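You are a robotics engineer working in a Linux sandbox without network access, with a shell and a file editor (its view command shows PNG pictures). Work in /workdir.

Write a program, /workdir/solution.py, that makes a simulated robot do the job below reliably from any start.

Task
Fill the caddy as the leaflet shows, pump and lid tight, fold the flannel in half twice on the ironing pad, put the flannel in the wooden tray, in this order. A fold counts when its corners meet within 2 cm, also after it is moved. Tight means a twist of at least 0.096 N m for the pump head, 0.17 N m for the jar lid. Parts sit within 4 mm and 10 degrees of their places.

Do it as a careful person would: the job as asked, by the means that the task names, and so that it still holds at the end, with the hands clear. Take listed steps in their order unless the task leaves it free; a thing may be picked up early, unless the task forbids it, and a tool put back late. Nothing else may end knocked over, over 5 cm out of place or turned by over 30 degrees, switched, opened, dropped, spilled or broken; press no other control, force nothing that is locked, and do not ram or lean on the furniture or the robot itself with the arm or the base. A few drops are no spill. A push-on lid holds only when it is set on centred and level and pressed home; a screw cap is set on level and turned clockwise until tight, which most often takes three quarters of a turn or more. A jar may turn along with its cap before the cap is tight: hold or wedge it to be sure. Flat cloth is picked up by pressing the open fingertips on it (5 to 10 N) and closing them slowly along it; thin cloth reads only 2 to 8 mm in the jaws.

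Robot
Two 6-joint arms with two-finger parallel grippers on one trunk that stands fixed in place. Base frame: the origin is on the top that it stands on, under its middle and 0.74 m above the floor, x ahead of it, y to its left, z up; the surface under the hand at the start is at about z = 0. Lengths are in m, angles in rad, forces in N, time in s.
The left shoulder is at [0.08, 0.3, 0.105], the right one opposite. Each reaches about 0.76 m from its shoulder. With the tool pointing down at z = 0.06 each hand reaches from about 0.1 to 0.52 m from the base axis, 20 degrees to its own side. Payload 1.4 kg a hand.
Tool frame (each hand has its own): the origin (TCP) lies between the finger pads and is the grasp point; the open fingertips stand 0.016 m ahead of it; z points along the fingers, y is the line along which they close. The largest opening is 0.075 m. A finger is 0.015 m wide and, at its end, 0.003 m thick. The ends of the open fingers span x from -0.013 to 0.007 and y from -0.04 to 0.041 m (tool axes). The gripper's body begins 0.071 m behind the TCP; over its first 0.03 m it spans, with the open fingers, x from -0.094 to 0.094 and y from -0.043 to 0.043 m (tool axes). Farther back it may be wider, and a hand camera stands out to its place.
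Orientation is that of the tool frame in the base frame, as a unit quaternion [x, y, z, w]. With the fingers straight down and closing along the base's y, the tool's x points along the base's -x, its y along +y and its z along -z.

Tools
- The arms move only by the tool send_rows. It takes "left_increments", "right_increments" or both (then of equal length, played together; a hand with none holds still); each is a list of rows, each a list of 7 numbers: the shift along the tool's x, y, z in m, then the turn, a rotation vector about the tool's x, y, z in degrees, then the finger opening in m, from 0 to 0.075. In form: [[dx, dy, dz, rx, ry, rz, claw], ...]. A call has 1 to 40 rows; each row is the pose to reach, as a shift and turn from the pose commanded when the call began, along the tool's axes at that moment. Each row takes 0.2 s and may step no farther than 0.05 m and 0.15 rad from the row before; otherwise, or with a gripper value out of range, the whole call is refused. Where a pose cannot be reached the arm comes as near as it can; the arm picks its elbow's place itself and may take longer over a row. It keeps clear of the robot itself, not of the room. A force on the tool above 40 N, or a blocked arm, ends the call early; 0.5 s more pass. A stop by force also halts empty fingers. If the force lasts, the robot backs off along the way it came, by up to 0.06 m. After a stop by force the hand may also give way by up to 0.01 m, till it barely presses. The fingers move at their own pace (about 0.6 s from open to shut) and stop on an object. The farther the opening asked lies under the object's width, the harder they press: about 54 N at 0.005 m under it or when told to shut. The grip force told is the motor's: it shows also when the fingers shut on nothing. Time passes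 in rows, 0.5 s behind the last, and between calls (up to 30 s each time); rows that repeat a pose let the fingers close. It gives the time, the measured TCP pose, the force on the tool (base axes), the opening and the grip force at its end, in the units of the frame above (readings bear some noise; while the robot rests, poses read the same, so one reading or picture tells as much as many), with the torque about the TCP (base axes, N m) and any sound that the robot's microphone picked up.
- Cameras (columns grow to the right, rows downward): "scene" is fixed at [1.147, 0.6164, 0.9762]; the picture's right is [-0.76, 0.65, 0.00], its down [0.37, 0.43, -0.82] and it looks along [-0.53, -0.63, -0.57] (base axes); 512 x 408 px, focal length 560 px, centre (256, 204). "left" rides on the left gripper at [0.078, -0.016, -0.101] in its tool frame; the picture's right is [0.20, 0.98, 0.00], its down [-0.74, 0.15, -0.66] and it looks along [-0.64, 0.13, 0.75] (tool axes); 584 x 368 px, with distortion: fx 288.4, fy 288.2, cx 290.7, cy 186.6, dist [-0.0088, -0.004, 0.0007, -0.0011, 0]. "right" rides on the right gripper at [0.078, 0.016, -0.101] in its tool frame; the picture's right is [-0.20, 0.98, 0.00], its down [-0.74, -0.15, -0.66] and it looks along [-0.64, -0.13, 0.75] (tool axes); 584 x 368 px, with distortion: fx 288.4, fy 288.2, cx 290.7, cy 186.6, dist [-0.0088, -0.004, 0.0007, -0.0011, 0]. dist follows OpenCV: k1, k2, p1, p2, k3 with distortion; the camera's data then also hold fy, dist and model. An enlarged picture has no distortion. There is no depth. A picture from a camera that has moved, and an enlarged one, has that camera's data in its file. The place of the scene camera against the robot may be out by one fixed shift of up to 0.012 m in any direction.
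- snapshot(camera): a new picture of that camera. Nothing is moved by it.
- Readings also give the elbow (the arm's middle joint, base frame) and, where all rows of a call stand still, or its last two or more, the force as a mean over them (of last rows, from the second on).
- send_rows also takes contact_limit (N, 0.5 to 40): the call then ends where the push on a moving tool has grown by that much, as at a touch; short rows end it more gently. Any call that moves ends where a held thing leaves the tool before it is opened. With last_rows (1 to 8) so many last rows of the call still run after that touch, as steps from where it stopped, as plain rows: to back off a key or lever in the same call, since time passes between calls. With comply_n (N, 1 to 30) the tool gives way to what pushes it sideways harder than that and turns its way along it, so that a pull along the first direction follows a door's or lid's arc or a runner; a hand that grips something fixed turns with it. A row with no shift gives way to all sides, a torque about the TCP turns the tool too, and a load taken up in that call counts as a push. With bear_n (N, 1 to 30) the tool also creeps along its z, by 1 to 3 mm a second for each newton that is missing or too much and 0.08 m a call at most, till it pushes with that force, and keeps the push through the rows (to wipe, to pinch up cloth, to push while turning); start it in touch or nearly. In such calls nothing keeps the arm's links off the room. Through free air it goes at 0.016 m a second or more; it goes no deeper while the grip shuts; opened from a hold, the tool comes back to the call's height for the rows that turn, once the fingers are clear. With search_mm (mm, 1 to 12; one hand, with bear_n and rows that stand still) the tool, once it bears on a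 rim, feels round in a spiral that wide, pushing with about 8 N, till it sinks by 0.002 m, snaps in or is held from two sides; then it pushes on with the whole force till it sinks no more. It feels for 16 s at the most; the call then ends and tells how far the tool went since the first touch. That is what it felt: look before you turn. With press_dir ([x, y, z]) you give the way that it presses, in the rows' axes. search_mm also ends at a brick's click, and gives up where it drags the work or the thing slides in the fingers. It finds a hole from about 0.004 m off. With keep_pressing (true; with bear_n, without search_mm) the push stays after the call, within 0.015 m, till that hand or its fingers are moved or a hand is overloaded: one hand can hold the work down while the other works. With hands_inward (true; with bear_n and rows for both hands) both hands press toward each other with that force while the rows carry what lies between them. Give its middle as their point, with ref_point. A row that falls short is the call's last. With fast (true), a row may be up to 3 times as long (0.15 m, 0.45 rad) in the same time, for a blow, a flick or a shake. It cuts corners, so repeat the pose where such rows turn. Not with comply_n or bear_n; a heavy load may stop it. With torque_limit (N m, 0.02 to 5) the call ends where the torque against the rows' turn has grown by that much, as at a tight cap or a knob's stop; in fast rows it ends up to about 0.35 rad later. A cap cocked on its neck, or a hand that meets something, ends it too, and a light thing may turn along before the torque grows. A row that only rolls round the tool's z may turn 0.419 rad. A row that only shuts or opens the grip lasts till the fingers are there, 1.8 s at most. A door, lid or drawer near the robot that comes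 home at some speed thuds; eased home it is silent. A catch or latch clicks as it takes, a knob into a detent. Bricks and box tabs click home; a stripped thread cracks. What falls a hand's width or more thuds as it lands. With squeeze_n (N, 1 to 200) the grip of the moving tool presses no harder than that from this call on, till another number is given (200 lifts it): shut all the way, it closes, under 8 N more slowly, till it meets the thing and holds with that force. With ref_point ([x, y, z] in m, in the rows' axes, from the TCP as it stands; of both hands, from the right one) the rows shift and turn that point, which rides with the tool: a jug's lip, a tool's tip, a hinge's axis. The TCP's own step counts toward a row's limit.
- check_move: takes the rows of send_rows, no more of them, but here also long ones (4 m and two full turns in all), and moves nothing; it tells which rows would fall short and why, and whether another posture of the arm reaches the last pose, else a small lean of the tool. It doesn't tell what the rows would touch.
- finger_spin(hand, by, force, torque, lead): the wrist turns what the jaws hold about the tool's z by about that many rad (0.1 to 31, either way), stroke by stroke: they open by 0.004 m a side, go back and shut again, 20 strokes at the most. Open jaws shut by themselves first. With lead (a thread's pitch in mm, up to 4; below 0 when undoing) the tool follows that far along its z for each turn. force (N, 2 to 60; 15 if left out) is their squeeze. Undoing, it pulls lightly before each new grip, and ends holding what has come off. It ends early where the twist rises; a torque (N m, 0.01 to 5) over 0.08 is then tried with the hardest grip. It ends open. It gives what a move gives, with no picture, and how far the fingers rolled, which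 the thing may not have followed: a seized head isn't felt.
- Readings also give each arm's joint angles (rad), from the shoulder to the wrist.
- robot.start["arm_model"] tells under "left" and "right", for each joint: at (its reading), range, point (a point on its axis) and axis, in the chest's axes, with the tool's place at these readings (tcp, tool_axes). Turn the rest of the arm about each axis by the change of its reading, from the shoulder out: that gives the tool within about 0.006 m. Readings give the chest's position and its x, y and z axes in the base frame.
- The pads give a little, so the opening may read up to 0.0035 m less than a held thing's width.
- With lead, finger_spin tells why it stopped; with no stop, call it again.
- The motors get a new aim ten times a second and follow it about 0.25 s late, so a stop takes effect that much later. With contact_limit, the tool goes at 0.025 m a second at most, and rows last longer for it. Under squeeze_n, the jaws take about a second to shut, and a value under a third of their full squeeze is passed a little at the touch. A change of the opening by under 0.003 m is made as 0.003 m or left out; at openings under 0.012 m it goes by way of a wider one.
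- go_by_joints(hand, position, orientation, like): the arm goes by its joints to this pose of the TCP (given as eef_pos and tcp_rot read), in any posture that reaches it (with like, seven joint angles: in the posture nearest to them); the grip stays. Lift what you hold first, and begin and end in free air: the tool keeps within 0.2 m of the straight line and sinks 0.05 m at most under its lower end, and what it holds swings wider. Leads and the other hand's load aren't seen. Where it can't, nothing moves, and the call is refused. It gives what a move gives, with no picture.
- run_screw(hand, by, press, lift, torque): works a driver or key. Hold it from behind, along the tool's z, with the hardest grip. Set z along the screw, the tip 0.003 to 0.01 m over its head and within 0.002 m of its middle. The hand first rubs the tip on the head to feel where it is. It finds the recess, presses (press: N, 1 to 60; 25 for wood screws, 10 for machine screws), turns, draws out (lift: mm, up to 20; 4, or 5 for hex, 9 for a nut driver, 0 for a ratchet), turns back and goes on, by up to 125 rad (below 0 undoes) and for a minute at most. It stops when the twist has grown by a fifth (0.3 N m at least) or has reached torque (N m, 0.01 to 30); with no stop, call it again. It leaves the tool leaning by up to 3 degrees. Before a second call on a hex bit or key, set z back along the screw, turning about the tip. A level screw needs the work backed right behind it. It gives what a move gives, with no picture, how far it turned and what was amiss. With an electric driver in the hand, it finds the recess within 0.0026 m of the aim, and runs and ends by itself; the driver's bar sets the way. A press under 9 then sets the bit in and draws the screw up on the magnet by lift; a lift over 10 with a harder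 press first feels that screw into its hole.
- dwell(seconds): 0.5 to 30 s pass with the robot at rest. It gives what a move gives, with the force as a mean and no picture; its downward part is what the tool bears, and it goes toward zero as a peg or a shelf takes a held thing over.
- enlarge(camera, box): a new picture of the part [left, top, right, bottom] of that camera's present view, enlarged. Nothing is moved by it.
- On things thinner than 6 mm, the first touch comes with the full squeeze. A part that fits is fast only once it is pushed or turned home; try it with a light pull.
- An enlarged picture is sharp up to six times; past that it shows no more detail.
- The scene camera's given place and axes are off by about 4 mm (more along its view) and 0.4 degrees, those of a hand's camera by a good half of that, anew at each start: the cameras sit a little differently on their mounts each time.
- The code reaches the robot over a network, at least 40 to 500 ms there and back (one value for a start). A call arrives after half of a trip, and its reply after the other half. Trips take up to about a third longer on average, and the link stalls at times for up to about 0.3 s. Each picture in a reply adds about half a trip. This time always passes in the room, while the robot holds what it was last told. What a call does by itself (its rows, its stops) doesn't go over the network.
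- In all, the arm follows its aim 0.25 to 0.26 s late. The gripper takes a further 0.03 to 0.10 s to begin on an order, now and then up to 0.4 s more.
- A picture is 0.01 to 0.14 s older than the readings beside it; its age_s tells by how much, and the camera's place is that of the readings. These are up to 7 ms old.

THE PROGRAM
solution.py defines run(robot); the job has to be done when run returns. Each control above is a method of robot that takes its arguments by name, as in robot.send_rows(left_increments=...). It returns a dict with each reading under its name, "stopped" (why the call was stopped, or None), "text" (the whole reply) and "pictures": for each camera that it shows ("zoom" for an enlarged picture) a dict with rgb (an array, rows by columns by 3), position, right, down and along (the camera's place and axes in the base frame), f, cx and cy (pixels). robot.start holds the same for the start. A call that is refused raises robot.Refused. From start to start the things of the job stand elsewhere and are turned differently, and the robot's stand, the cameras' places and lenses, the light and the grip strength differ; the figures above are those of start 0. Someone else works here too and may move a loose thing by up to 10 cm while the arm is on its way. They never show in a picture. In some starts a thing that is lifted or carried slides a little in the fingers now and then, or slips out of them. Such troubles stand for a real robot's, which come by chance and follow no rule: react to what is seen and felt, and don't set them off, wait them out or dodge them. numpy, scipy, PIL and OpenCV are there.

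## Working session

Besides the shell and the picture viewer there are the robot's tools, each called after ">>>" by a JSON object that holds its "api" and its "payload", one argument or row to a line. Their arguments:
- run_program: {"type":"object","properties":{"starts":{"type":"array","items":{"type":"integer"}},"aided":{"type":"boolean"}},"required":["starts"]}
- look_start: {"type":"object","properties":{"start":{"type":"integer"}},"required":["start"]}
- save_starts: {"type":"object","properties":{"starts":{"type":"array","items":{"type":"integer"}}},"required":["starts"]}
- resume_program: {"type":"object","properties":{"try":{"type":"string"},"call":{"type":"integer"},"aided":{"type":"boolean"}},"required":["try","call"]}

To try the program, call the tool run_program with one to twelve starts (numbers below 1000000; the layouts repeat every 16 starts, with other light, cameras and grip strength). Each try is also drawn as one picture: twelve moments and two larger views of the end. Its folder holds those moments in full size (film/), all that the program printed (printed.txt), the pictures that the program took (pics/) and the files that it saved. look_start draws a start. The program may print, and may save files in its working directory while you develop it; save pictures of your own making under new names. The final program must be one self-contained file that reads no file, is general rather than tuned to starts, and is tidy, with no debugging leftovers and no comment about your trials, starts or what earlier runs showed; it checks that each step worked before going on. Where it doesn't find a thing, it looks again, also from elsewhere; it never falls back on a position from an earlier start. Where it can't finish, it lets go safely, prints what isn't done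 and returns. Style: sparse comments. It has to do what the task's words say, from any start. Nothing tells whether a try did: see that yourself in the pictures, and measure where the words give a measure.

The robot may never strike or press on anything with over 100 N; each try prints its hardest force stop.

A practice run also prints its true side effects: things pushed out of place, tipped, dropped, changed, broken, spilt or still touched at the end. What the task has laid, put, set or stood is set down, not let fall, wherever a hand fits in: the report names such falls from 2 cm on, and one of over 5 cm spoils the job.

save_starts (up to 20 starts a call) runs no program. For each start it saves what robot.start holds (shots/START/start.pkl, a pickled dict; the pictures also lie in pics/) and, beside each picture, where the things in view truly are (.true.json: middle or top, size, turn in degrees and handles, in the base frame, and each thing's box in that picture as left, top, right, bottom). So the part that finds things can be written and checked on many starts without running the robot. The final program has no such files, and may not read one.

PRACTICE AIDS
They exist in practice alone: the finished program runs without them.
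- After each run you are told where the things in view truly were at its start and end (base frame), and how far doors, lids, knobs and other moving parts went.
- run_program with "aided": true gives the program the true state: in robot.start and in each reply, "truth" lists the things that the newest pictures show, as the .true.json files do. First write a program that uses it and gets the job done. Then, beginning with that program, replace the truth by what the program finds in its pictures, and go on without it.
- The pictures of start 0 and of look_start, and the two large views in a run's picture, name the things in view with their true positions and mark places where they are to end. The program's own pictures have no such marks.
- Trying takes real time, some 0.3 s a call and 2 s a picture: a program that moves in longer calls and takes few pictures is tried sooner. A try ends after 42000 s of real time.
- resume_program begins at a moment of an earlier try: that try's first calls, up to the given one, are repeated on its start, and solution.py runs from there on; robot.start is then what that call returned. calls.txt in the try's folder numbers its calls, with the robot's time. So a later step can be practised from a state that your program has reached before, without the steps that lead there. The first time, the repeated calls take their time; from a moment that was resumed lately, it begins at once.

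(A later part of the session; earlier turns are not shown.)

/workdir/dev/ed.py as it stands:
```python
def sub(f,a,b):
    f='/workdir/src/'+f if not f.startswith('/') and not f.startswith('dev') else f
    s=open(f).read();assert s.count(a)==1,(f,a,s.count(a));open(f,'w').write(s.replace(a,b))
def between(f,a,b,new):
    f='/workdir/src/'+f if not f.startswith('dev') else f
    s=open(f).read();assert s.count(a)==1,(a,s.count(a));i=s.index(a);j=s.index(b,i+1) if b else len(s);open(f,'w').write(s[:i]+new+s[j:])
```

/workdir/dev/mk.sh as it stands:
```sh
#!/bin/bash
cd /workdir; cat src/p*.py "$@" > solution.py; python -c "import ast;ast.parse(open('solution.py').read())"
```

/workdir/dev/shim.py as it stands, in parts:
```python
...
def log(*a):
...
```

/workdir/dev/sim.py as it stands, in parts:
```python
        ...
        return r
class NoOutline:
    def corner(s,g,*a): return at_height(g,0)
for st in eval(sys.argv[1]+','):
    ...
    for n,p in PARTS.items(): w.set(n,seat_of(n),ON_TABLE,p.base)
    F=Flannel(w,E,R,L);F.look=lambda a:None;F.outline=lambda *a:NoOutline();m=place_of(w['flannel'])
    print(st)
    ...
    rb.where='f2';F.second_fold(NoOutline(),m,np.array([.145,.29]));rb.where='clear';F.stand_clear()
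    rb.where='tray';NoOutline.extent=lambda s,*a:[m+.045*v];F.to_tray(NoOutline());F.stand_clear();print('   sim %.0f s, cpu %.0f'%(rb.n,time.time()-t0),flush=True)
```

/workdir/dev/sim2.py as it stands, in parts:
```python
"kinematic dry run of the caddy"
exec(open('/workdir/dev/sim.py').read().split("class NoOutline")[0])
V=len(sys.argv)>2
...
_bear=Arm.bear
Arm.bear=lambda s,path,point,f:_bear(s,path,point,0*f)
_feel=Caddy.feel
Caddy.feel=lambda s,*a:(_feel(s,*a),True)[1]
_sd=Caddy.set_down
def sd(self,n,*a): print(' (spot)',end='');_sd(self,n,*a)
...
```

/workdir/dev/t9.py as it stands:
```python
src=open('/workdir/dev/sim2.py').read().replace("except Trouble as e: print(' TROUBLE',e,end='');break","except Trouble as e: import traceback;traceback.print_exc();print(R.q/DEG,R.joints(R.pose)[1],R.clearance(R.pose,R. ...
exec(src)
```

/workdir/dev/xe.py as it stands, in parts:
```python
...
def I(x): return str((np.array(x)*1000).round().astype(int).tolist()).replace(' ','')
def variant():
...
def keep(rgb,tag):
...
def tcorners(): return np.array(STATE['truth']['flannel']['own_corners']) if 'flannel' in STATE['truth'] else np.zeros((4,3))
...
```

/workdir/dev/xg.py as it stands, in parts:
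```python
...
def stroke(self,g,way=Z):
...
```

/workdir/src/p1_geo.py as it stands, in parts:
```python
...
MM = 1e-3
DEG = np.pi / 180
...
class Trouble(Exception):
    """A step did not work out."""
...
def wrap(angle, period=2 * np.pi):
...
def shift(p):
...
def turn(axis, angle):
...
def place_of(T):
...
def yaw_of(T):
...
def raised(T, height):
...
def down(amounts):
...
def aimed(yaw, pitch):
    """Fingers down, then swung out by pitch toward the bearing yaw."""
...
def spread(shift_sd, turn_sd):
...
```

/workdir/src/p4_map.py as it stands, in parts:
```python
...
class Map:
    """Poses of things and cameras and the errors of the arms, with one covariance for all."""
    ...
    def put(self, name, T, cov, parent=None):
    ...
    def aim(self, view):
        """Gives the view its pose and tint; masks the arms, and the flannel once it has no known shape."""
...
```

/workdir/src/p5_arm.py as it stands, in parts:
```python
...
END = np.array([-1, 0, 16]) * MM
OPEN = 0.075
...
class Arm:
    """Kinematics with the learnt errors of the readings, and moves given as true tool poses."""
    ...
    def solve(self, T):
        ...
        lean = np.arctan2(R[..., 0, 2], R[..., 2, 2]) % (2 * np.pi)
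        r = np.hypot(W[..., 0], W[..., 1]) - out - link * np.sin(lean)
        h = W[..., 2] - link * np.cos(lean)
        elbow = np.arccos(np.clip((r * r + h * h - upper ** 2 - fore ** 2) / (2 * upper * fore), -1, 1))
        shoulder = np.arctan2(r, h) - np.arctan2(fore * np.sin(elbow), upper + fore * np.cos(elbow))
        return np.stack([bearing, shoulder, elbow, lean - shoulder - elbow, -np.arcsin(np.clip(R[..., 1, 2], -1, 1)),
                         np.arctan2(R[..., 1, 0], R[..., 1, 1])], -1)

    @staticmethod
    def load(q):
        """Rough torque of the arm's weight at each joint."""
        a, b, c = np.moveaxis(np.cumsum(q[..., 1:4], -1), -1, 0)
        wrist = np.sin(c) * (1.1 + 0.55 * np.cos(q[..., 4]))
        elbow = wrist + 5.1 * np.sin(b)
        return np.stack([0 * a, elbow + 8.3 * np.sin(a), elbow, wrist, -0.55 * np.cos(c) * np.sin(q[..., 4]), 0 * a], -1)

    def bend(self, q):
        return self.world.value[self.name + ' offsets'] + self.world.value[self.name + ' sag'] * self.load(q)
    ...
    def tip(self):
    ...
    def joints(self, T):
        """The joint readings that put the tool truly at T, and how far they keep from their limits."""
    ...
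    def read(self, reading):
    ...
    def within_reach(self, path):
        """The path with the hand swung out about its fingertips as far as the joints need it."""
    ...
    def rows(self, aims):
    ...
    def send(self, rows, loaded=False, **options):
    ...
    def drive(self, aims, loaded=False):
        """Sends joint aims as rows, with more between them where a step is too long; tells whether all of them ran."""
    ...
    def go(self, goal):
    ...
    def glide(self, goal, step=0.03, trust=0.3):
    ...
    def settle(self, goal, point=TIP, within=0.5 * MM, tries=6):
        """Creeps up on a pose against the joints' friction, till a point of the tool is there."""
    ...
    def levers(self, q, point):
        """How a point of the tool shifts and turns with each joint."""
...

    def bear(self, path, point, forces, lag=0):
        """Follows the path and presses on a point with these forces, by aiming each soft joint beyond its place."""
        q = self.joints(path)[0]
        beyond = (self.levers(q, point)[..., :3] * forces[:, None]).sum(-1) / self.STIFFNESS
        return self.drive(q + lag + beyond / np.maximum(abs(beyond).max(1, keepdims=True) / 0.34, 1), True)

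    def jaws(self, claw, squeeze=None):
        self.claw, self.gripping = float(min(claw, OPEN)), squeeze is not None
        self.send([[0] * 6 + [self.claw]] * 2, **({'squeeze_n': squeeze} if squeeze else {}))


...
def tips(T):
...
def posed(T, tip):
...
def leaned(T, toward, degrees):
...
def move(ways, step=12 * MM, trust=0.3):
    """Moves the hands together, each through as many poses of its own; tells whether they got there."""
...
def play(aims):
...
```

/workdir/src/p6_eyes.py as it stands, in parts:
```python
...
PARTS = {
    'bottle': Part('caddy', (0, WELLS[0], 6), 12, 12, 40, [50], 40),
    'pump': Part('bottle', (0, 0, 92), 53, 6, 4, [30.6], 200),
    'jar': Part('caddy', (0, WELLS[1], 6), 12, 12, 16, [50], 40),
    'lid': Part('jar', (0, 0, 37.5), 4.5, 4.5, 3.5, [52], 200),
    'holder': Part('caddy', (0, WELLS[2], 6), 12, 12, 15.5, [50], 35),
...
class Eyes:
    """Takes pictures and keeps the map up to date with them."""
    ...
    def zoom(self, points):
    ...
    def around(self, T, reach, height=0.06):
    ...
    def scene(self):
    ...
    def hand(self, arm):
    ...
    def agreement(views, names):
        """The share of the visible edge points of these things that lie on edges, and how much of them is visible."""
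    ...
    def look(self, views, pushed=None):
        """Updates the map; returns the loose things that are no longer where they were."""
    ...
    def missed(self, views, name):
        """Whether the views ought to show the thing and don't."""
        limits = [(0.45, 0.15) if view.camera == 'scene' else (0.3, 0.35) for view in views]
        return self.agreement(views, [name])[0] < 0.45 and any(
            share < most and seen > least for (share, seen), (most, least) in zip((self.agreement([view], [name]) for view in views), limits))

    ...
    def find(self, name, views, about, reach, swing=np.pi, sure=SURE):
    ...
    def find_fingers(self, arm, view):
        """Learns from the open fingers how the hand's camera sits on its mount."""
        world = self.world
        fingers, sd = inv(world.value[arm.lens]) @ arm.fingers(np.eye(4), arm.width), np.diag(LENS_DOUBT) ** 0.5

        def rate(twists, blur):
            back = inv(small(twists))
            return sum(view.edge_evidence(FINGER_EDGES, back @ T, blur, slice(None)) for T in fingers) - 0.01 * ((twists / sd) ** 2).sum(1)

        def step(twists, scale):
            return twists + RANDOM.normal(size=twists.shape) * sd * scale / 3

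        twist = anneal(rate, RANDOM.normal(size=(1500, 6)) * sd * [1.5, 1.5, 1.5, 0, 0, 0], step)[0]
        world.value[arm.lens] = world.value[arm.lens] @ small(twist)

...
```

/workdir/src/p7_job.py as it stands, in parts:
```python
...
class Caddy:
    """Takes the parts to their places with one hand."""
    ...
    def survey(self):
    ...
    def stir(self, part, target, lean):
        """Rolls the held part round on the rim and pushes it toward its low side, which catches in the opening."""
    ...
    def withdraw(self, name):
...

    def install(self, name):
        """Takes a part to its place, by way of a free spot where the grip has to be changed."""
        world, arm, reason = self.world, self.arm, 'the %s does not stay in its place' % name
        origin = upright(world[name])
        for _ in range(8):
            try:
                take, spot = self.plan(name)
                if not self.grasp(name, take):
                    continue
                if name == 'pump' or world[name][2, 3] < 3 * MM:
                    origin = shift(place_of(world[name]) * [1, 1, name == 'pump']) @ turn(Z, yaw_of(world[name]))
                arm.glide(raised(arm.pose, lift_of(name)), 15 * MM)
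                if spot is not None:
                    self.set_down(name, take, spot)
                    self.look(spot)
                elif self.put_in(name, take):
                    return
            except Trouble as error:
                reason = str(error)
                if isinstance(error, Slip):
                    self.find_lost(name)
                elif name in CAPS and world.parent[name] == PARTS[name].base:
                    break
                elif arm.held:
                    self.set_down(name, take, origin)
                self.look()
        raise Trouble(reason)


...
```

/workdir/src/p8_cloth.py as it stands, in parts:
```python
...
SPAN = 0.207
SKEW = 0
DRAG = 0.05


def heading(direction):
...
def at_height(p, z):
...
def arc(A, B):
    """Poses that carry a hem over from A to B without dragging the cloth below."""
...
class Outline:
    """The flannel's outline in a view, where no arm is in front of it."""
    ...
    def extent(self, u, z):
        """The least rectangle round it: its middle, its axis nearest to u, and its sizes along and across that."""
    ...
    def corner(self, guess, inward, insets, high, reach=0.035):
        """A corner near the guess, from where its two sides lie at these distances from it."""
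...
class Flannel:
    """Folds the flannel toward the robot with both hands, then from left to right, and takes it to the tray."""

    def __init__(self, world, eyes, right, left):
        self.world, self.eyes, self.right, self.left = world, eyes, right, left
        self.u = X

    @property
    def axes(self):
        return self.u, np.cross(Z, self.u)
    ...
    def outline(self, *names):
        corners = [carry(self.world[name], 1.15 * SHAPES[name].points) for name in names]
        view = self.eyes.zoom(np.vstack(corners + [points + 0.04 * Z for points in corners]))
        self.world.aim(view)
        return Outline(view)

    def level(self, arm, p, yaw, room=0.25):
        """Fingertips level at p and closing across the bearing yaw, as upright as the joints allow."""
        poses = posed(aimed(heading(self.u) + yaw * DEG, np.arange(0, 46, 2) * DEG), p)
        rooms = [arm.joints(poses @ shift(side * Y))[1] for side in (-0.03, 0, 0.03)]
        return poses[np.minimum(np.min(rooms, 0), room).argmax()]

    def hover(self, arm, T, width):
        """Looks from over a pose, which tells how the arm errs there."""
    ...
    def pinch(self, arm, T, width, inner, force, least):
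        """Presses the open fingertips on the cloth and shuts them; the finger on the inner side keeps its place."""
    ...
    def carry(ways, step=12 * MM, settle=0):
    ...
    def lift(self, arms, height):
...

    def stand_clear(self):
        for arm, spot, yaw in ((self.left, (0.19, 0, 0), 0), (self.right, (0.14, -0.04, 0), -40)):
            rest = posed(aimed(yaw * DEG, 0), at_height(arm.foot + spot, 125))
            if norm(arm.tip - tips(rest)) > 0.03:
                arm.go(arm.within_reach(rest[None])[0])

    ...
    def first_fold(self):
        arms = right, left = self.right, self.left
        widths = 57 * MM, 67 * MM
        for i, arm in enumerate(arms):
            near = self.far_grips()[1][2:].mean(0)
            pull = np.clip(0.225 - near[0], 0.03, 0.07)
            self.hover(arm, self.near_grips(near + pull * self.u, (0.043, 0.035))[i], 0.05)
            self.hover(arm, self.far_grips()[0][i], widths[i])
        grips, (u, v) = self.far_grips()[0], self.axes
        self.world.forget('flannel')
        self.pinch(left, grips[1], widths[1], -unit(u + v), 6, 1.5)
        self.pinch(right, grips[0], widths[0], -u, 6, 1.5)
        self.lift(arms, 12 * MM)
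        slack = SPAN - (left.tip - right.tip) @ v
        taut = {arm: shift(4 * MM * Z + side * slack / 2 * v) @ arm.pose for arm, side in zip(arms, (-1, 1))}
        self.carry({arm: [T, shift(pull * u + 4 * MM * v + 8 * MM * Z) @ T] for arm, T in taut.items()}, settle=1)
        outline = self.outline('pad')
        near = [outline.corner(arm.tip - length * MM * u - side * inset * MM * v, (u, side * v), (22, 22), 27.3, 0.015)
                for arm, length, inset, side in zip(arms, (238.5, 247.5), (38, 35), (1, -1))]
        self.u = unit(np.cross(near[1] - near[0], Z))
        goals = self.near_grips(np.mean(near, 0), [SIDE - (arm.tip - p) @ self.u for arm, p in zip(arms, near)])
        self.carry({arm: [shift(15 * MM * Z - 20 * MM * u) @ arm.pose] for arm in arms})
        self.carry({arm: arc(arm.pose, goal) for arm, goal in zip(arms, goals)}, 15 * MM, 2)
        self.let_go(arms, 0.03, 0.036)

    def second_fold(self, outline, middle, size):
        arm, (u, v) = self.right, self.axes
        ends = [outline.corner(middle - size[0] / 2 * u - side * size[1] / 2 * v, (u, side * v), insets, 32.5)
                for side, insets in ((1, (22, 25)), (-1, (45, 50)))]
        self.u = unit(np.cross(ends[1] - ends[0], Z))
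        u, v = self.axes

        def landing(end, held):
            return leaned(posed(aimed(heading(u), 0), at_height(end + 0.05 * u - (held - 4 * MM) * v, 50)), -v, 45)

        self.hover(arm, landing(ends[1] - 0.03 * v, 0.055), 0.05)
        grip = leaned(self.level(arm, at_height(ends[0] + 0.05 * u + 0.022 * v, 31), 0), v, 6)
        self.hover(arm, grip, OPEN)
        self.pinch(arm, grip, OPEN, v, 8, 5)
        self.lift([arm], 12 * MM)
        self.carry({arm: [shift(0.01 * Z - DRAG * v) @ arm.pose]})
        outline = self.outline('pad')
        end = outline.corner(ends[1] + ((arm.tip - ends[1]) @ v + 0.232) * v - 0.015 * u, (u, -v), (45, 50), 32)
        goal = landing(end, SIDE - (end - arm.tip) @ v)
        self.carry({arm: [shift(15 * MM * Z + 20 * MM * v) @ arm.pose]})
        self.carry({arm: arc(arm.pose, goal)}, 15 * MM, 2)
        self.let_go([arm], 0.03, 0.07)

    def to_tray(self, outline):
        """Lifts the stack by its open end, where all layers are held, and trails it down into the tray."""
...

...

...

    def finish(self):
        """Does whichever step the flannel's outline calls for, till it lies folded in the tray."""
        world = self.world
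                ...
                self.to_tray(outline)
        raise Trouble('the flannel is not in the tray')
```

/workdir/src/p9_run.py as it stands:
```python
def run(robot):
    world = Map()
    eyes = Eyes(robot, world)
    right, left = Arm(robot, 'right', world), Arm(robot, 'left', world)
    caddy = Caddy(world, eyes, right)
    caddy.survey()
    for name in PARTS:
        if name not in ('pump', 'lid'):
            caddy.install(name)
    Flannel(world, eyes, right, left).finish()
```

```bash
cd /workdir; cp -r src src_bak_040; cat > /tmp/e6.py <<'E'
exec(open('/workdir/dev/ed.py').read())
A='/workdir/src/p5_arm.py';C='/workdir/src/p8_cloth.py';Y='/workdir/src/p6_eyes.py'
between(A,'    def bear(self','    def jaws(','''    def pressing(self, path, point, forces):
        """The joint aims that follow the path and press on a point with these forces, each soft joint beyond its place."""
        q = self.joints(path)[0]
        beyond = (self.levers(q, point)[..., :3] * forces[:, None]).sum(-1) / self.STIFFNESS
        return q + beyond / np.maximum(abs(beyond).max(1, keepdims=True) / 0.34, 1)

    def bear(self, path, point, forces, lag=0):
        return self.drive(self.pressing(path, point, forces) + lag, True)

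''')
sub(Y,'''        limits = [(0.45, 0.15) if view.camera == 'scene' else (0.3, 0.35) for view in views]
        return self.agreement(views, [name])[0] < 0.45 and any(''','''        bar = 0.7 if name in ('pad', 'tray') else 0.45
        limits = [(bar, 0.15) if view.camera == 'scene' else (0.3, 0.35) for view in views]
        return self.agreement(views, [name])[0] < bar and any(''')
sub(C,'''SKEW = 0
DRAG = 0.05
''','''SKEW = 2
DRAG = 0.03
''')
sub(C,'then from left to right,','then from right to left,')
sub(C,'''        view = self.eyes.zoom(np.vstack(corners + [points + 0.04 * Z for points in corners]))
        self.world.aim(view)
        return Outline(view)
''','''        view = self.eyes.zoom(np.vstack(corners + [points + 0.04 * Z for points in corners]))
        self.world.aim(view)
        return Outline(view)

    def drift(self, name):
        """How the pad or the tray has been moved since the last look, or None."""
        before = self.world[name]
        if name in self.eyes.look([self.eyes.around(before, 0.21)]):
            after = self.world[name]
            return after @ turn(Z, wrap(yaw_of(after) - yaw_of(before), np.pi / 2) - yaw_of(after) + yaw_of(before)) @ inv(before)
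''')
between(C,'''    @staticmethod
    def let_go(''','    def stand_clear','''    def lay(self, goals):
        """Carries what the hands hold over to these poses, and after the pad should that be moved meanwhile."""
        self.carry({arm: arc(arm.pose, goal) for arm, goal in goals.items()}, 15 * MM, 2)
        drift = self.drift('pad')
        if drift is not None:
            self.u = drift[:3, :3] @ self.u
            self.carry({arm: [raised(goal, 0.02), raised(drift @ goal, 0.02), drift @ goal] for arm, goal in goals.items()}, settle=2)

    @staticmethod
    def let_go(arms, width, back):
        for arm in arms:
            arm.claw, arm.gripping = width, False
        play({arm: np.array([arm.solve(arm.command)] * 3) for arm in arms})
        for arm in arms:
            move({arm: [raised(arm.pose @ shift(-away * Z), up) for away, up in ((0.03, 0.003), (back, 0.04))]})

''')
sub(C,'''        widths = 57 * MM, 67 * MM
''','''        widths = 57 * MM, 67 * MM
        if 'flannel' not in self.world.things and not self.eyes.find(
                'flannel', [self.eyes.around(self.world['pad'], 0.21)], self.world['pad'] @ turn(Z, -yaw_of(self.world['pad'])), 0.1, 0.5, 0.3):
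            raise Trouble('the flannel does not lie flat')
''')
sub(C,'''        self.lift(arms, 12 * MM)
        slack''','''        if self.drift('pad') is not None:
            raise Trouble('the pad was moved')
        self.lift(arms, 12 * MM)
        slack''')
sub(C,"        self.carry({arm: arc(arm.pose, goal) for arm, goal in zip(arms, goals)}, 15 * MM, 2)\n","        self.lay(dict(zip(arms, goals)))\n")
sub(C,"end + 0.05 * u - (held - 4 * MM) * v, 50","end + 0.046 * u - (held + MM) * v, 50")
sub(C,"landing(ends[1] - 0.03 * v, 0.055)","landing(ends[1] - 0.02 * v, 0.055)")
sub(C,"+ 0.232) * v - 0.015 * u,","+ 0.232) * v,")
sub(C,"        self.carry({arm: arc(arm.pose, goal)}, 15 * MM, 2)\n","        self.lay({arm: goal})\n")
sub(C,"""        self.pinch(arm, grip, OPEN, v, 8, 5)
""","""        self.pinch(arm, grip, OPEN, v, 8, 5)
        if self.drift('pad') is not None:
            raise Trouble('the pad was moved')
""")
between(C,'    def to_tray(','    def finish(','''    def scoop(self, arm, T, width, inner):
        """Sweeps the lower finger along the pad and under the stack's edge, up to the other one."""
        claws = np.r_[np.arange(width - 6 * MM, 13 * MM, -6 * MM), 0, 0, 0]
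        gone = (width - np.maximum(claws, 11 * MM)) / 2
        slope = abs(T[2, 1])
        path = shift(np.outer(gone, (1 - slope ** 2) ** 0.5 * inner - slope * Z)) @ T
        arm.glide(raised(T, 8 * MM), 8 * MM)
        arm.settle(raised(T, 6 * MM), END, MM, 2)
        arm.bear(raised(T, np.array([3, 0, 0, 0, 0]) * MM), tips(T), down((0, 2, 4, 6, 7)))
        arm.claw, arm.gripping = 0, True
        aims = arm.pressing(path, tips(path)[:, None], down([7] * len(path)))
        for _ in range(5):
            rest = claws <= max(arm.width - 3 * MM, 0)
            if arm.send(np.c_[np.array(arm.rows(aims[rest]))[:, :6], claws[rest]].tolist(), True, squeeze_n=40):
                break
        arm.bear(np.array([arm.pose] * 3), arm.tip, down((4, 1, 0)))

    def to_tray(self, outline):
        """Lifts the stack by its open end, where all layers are held, and trails it down into the tray."""
        arm, (u, v) = self.left, self.axes
        end = outline.corner(outline.extent(u, 39)[0] - 0.072 * (u - v), (u, -v), (40, 40), 45)
        grip = leaned(posed(aimed(heading(u), 0), at_height(end + 0.04 * u - 22 * MM * v, 38)), -v, 25)
        self.hover(arm, grip, 0.07)
        self.scoop(arm, grip, 0.07, -v)
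        if arm.width < 6.5 * MM or self.drift('pad') is not None:
            raise Trouble('the left hand gets no hold of the flannel')
        self.carry({arm: [shift(0.03 * Z + 0.015 * v) @ arm.pose]})
        arm.command = arm.reading

        def over_tray(along, z, lean):
            tray = self.world['tray']
            self.u = turn(Z, heading(self.u) + wrap(yaw_of(tray) - heading(self.u), np.pi / 2))[:3, 0]
            p = at_height(place_of(tray) - 0.04 * self.u + along * MM * self.axes[1], z)
            return leaned(posed(aimed(heading(self.u), 0), p), -self.axes[1], lean)

        up = posed(leaned(arm.pose, -v, 15), at_height(arm.tip + 0.08 * v, 150))
        self.carry({arm: [up, over_tray(-35, 160, 35)]}, 18 * MM)
        self.drift('tray')
        self.carry({arm: [over_tray(*key) for key in ((-35, 160, 35), (-35, 120, 35), (0, 80, 35), (32, 45, 27), (45, 22, 20))]}, 11 * MM)
        self.let_go([arm], 0.04, 0.05)

''')
between(C,"        world = self.world\n        for _ in range(6):","        raise Trouble('the flannel is not in the tray')",'''        world, reason = self.world, 'the flannel is not in the tray'
        for _ in range(7):
            self.stand_clear()
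            self.eyes.look([self.eyes.hand(self.right), self.eyes.scene()])
            outline = self.outline('pad', 'tray')
            middle = outline.extent(self.u, 25)[0]
            place = min(('pad', 'tray'), key=lambda name: norm(place_of(world[name]) - middle))
            outline = self.outline(place)
            middle, self.u, size = outline.extent(self.u, 30 if place == 'pad' else 25)
            try:
                if place == 'tray':
                    return
                elif size.min() > 0.22:
                    self.first_fold()
                elif size.max() > 0.22:
                    self.second_fold(outline, middle, size)
                else:
                    self.to_tray(outline)
            except Trouble as error:
                reason = str(error)
                self.give_up()
''')
sub(C,"        raise Trouble('the flannel is not in the tray')","        raise Trouble(reason)")
sub(C,"    def stand_clear(self):",'''    def give_up(self):
        """Lowers whatever cloth the hands hold, and lets it go."""
        arms = [arm for arm in (self.right, self.left) if arm.gripping]
        if arms:
            move({arm: [posed(arm.pose, at_height(arm.tip, min(arm.tip[2] / MM + 8, 50)))] for arm in arms}, trust=1)
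            self.let_go(arms, 0.05, 0.04)

    def stand_clear(self):''')
open('/workdir/src/p9_run.py','w').write('''

def run(robot):
    world = Map()
    eyes = Eyes(robot, world)
    right, left = Arm(robot, 'right', world), Arm(robot, 'left', world)
    caddy, flannel = Caddy(world, eyes, right), Flannel(world, eyes, right, left)
    undone = []

    def attempt(what, step, *args):
        try:
            step(*args)
            return True
        except Trouble as error:
            undone.append(what)
            print('Not done: %s (%s).' % (what, error))
            with suppress(Trouble):
                caddy.give_up()
                flannel.give_up()

    if attempt('the whole job', caddy.survey):
        for name, part in PARTS.items():
            if 'the ' + part.base in undone:
                undone.append('the ' + name)
                print('Not done: the %s (its base is missing).' % name)
            else:
                attempt('the ' + name, caddy.install, name)
        attempt('the flannel', flannel.finish)
    attempt('clearing the hands', flannel.stand_clear)
''')
sub('/workdir/src/p7_job.py','''    def install(self, name):''','''    def give_up(self):
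        """Lowers a part that is still in the hand till it stands on something, and lets it go."""
        arm, name = self.arm, self.arm.held
        if name:
            arm.held, T = None, self.world[name]
            heights = np.linspace(0, -T[2, 3], 4 + int(T[2, 3] / (8 * MM)))
            arm.drive(arm.joints(raised(arm.pose, heights))[0], True)
            self.world.put(name, self.world[name], spread(3, 5))
            arm.jaws(min(arm.width + 8 * MM, OPEN))
            self.withdraw(name)

    def install(self, name):''')
# dev
sub('/workdir/dev/sim2.py','''Arm.bear=lambda s,path,point,f:_bear(s,path,point,0*f)
_feel=Caddy.feel
Caddy.feel=lambda s,*a:(_feel(s,*a),True)[1]
''','''Arm.bear=lambda s,path,point,f,lag=0:_bear(s,path,point,0*f,lag)
_lower=Caddy.lower
def lower(s,part,target):
    if part.rim: s.stir(part,target,7*DEG)
    return _lower(s,part,target)
Caddy.lower=lower
''')
sub('/workdir/dev/sim.py',"F.look=lambda a:None;","F.look=lambda a:None;F.drift=lambda a:None;")
sub('/workdir/dev/sim.py',"NoOutline.extent=lambda s,*a:[m+.045*v]","NoOutline.extent=lambda s,*a:[m+.06*v]")
sub('/workdir/dev/sim.py',"class NoOutline:","class NoOutline:\n    _p=Arm.pressing;Arm.pressing=lambda s,path,point,f:NoOutline._p(s,path,point,0*f)")
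E
python /tmp/e6.py && dev/mk.sh && (timeout 500 python dev/sim.py '*range(0,16)' 2>&1 | cut -c1-150 | awk '/^[0-9]/{printf "\n%s:",$0;next} /sim /{next} {printf " [%s %s r%s g%s]",$1,$2,$4,$6}' > /tmp/s1.txt & timeout 500 python dev/sim2.py 0,3,5,9 2>&1 | cut -c1-420 > /tmp/s2.txt; wait; cat /tmp/s1.txt; echo; cat /tmp/s2.txt)
```

```text
Traceback (most recent call last):
  File "/tmp/e6.py", line 3, in <module>
    between(A,'    def bear(self','    def jaws(','''    def pressing(self, path, point, forces):
    ~~~~~~~^^^^^^^^^^^^^^^^^^^^^^^^^^^^^^^^^^^^^^^^^^^^^^^^^^^^^^^^^^^^^^^^^^^^^^^^^^^^^^^^^^^^^^
  File "<string>", line 6, in between
FileNotFoundError: [Errno 2] No such file or directory: '/workdir/src//workdir/src/p5_arm.py'
```

```bash
cd /workdir; sed -i "s#A='/workdir/src/p5_arm.py';C='/workdir/src/p8_cloth.py';Y='/workdir/src/p6_eyes.py'#A='p5_arm.py';C='p8_cloth.py';Y='p6_eyes.py'#; s#sub('/workdir/src/p7#sub('p7#; s#sub('/workdir/dev/#sub('../dev/#" /tmp/e6.py; cat dev/ed.py; python /tmp/e6.py && dev/mk.sh && (timeout 500 python dev/sim.py '*range(0,16)' 2>&1 | cut -c1-150 | awk '/^[0-9]/{printf "\n%s:",$0;next} /sim /{next} {printf " [%s %s r%s g%s]",$1,$2,$4,$6}' > /tmp/s1.txt & timeout 500 python dev/sim2.py 0,3,5,9 2>&1 | cut -c1-420 > /tmp/s2.txt; wait; cat /tmp/s1.txt; echo; cat /tmp/s2.txt)
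```

```text
def sub(f,a,b):
    f='/workdir/src/'+f if not f.startswith('/') and not f.startswith('dev') else f
    s=open(f).read();assert s.count(a)==1,(f,a,s.count(a));open(f,'w').write(s.replace(a,b))
def between(f,a,b,new):
    f='/workdir/src/'+f if not f.startswith('dev') else f
    s=open(f).read();assert s.count(a)==1,(a,s.count(a));i=s.index(a);j=s.index(b,i+1) if b else len(s);open(f,'w').write(s[:i]+new+s[j:])
 [Traceback (most rcall g] [File "/workdir/dev/sim.py", r25, g<module>] [for st reval(sys.argv[1]+','): g] [~~~~^^^^^^^^^^^^^^^^^  r g] [File "<string>", r1 g] [*range(0,16),  r g] [^  r g] [SyntaxError: invalid r g]
0  bottle 0.20/22125,65,135,25,135,65,135!,25,135!,65!,135,25,18, pump 0.08/5 jar 0.21/6110,110,110,110,110!,110!, lid 0.18/0 holder 0.14/8 (spot) dish 0.16/1 rest 0.37/7 tealight 0.22/7 soap 0.38/5 shade 0.30/11  sim 688 s, cpu 9
3  bottle 0.21/22140,75,150,150,60,150!,150!,60,150,28, pump 0.03/5 jar 0.21/6130,135,135,135!,135!, lid 0.09/-1 holder 0.11/8 (spot) dish 0.25/-0 rest 0.37/7 tealight 0.18/7 soap 0.12/5 shade 0.25/11  sim 641 s, cpu 10
5  bottle 0.19/22125,65,150,150,60,150!,150!,60!,150,28, pump 0.03/5 jar 0.21/6100,135,135,135!,135!,135!, lid 0.09/-2 holder 0.11/8 dish 0.21/6 rest 0.37/7 tealight 0.16/7 soap 0.29/5 shade 0.31/11  sim 647 s, cpu 8
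9  bottle 0.22/22130,75,135,25,135,65,135!,25,135!,65,135,25,18, pump 0.03/5 jar 0.26/-0130,140,140,140!,140!, lid 0.13/-1 holder 0.22/8 dish 0.12/5 rest 0.37/7 tealight 0.25/7 soap 0.36/5 shade 0.27/14  sim 659 s, cpu 8
```

```bash
cd /workdir; f(){ timeout 500 python dev/sim.py $1 2>&1 | cut -c1-150 | awk '/^[0-9]/{printf "\n%s:",$0;next} /sim /{next} {printf " [%s %s r%s g%s]",$1,$2,$4,$6}'; }; f 0,1,2,3,4,5,6,7 > /tmp/s1.txt & f 8,9,10,11,12,13,14,15 > /tmp/s2.txt; wait; cat /tmp/s1.txt /tmp/s2.txt
```

```text
0:
1: [left f1 r0.80 g-2]
2:
3:
4:
5:
6:
7:
8:
9: [left f1 r0.82 g1]
10:
11:
12:
13:
14:
15:
```

```bash
cd /workdir; cat >> dev/xe.py <<'E'
_scoop=Flannel.scoop
def scoop(self,arm,T,*a):
    _scoop(self,arm,T,*a);log('@ nip',arm.name[0],I(np.array(self.axes)@(arm.tip-tips(T))),'w%.1f'%(arm.width*1000))
Flannel.scoop=scoop
_ti0=Trouble.__init__
def ti0(s,m): log('@ !!',m);_ti0(s,m)
Trouble.__init__=ti0
E
sed -i '/^_ti=Trouble.__init__/,/^Trouble.__init__=ti$/d' dev/xg.py
cat > dev/xf.py <<'E'

def tshot(F,tag,show=True):
    view=F.eyes.around(F.world['tray'],.12,.05);c=tcorners();B=np.array(F.axes)
    if show: keep(view.rgb,tag)
    t=np.array(STATE['truth']['wooden tray']['centre'])
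    log('@' if show else '#',tag,I([B@(c[i]-t) for i in(2,1,0,3)]),I(c[[2,1,0,3],2]),'**%.0f**'%(1000*norm(c[:,None,:2]-c[:,:2],axis=-1).max()))
def jog(F,way,side,ends,tag):
    arm=F.left;mid=place_of(F.world['tray'])
    def at(x,z):
        Ts=np.array([leaned(posed(aimed(heading(way)+k*np.pi/2,0),at_height(mid+side+x*MM*way,z)),-way,8) for k in(1,-1)])
        return arm.within_reach(Ts[arm.joints(Ts)[1].argmax()][None])[0]
    arm.claw=0.002;arm.go(at(-90,50));F.eyes.look([F.eyes.hand(arm),F.eyes.around(F.world['tray'],.15)])
    s=arm.stroke(at(-91,30));s(at(-91,9));log('# down',I(arm.tip-tips(at(-91,9))))
    for x in ends:
        move({arm:[at(x,9)]},6*MM);tshot(F,'%s%d(%.0f)'%(tag,x,(arm.tip-mid)@way*1000),False)
    move({arm:[at(x-18,10),at(x-22,60)]},8*MM);F.stand_clear();tshot(F,'%s%d'%(tag,x))
def experiment(robot):
    world=Map();eyes=Eyes(robot,world);R,L=Arm(robot,'right',world),Arm(robot,'left',world);V=variant();STATE['cap']=400
    log('@ V',V);STATE['stage']='flat'
    Caddy(world,eyes,R).survey();F=Flannel(world,eyes,R,L);F.finish();tshot(F,'T0');u,v=F.axes
    jog(F,v,-0.025*u,(-63,-55,-47,-39,-31)[:3+V%3],'Jv')
    jog(F,-u,0.04*v,(-62,-54,-46,-38,-30)[:3+V//3%3],'Ju');log('@ DONE')
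E
dev/mk.sh dev/devutil.py dev/shim.py dev/xe.py dev/xf.py
```

```text
(no output)
```

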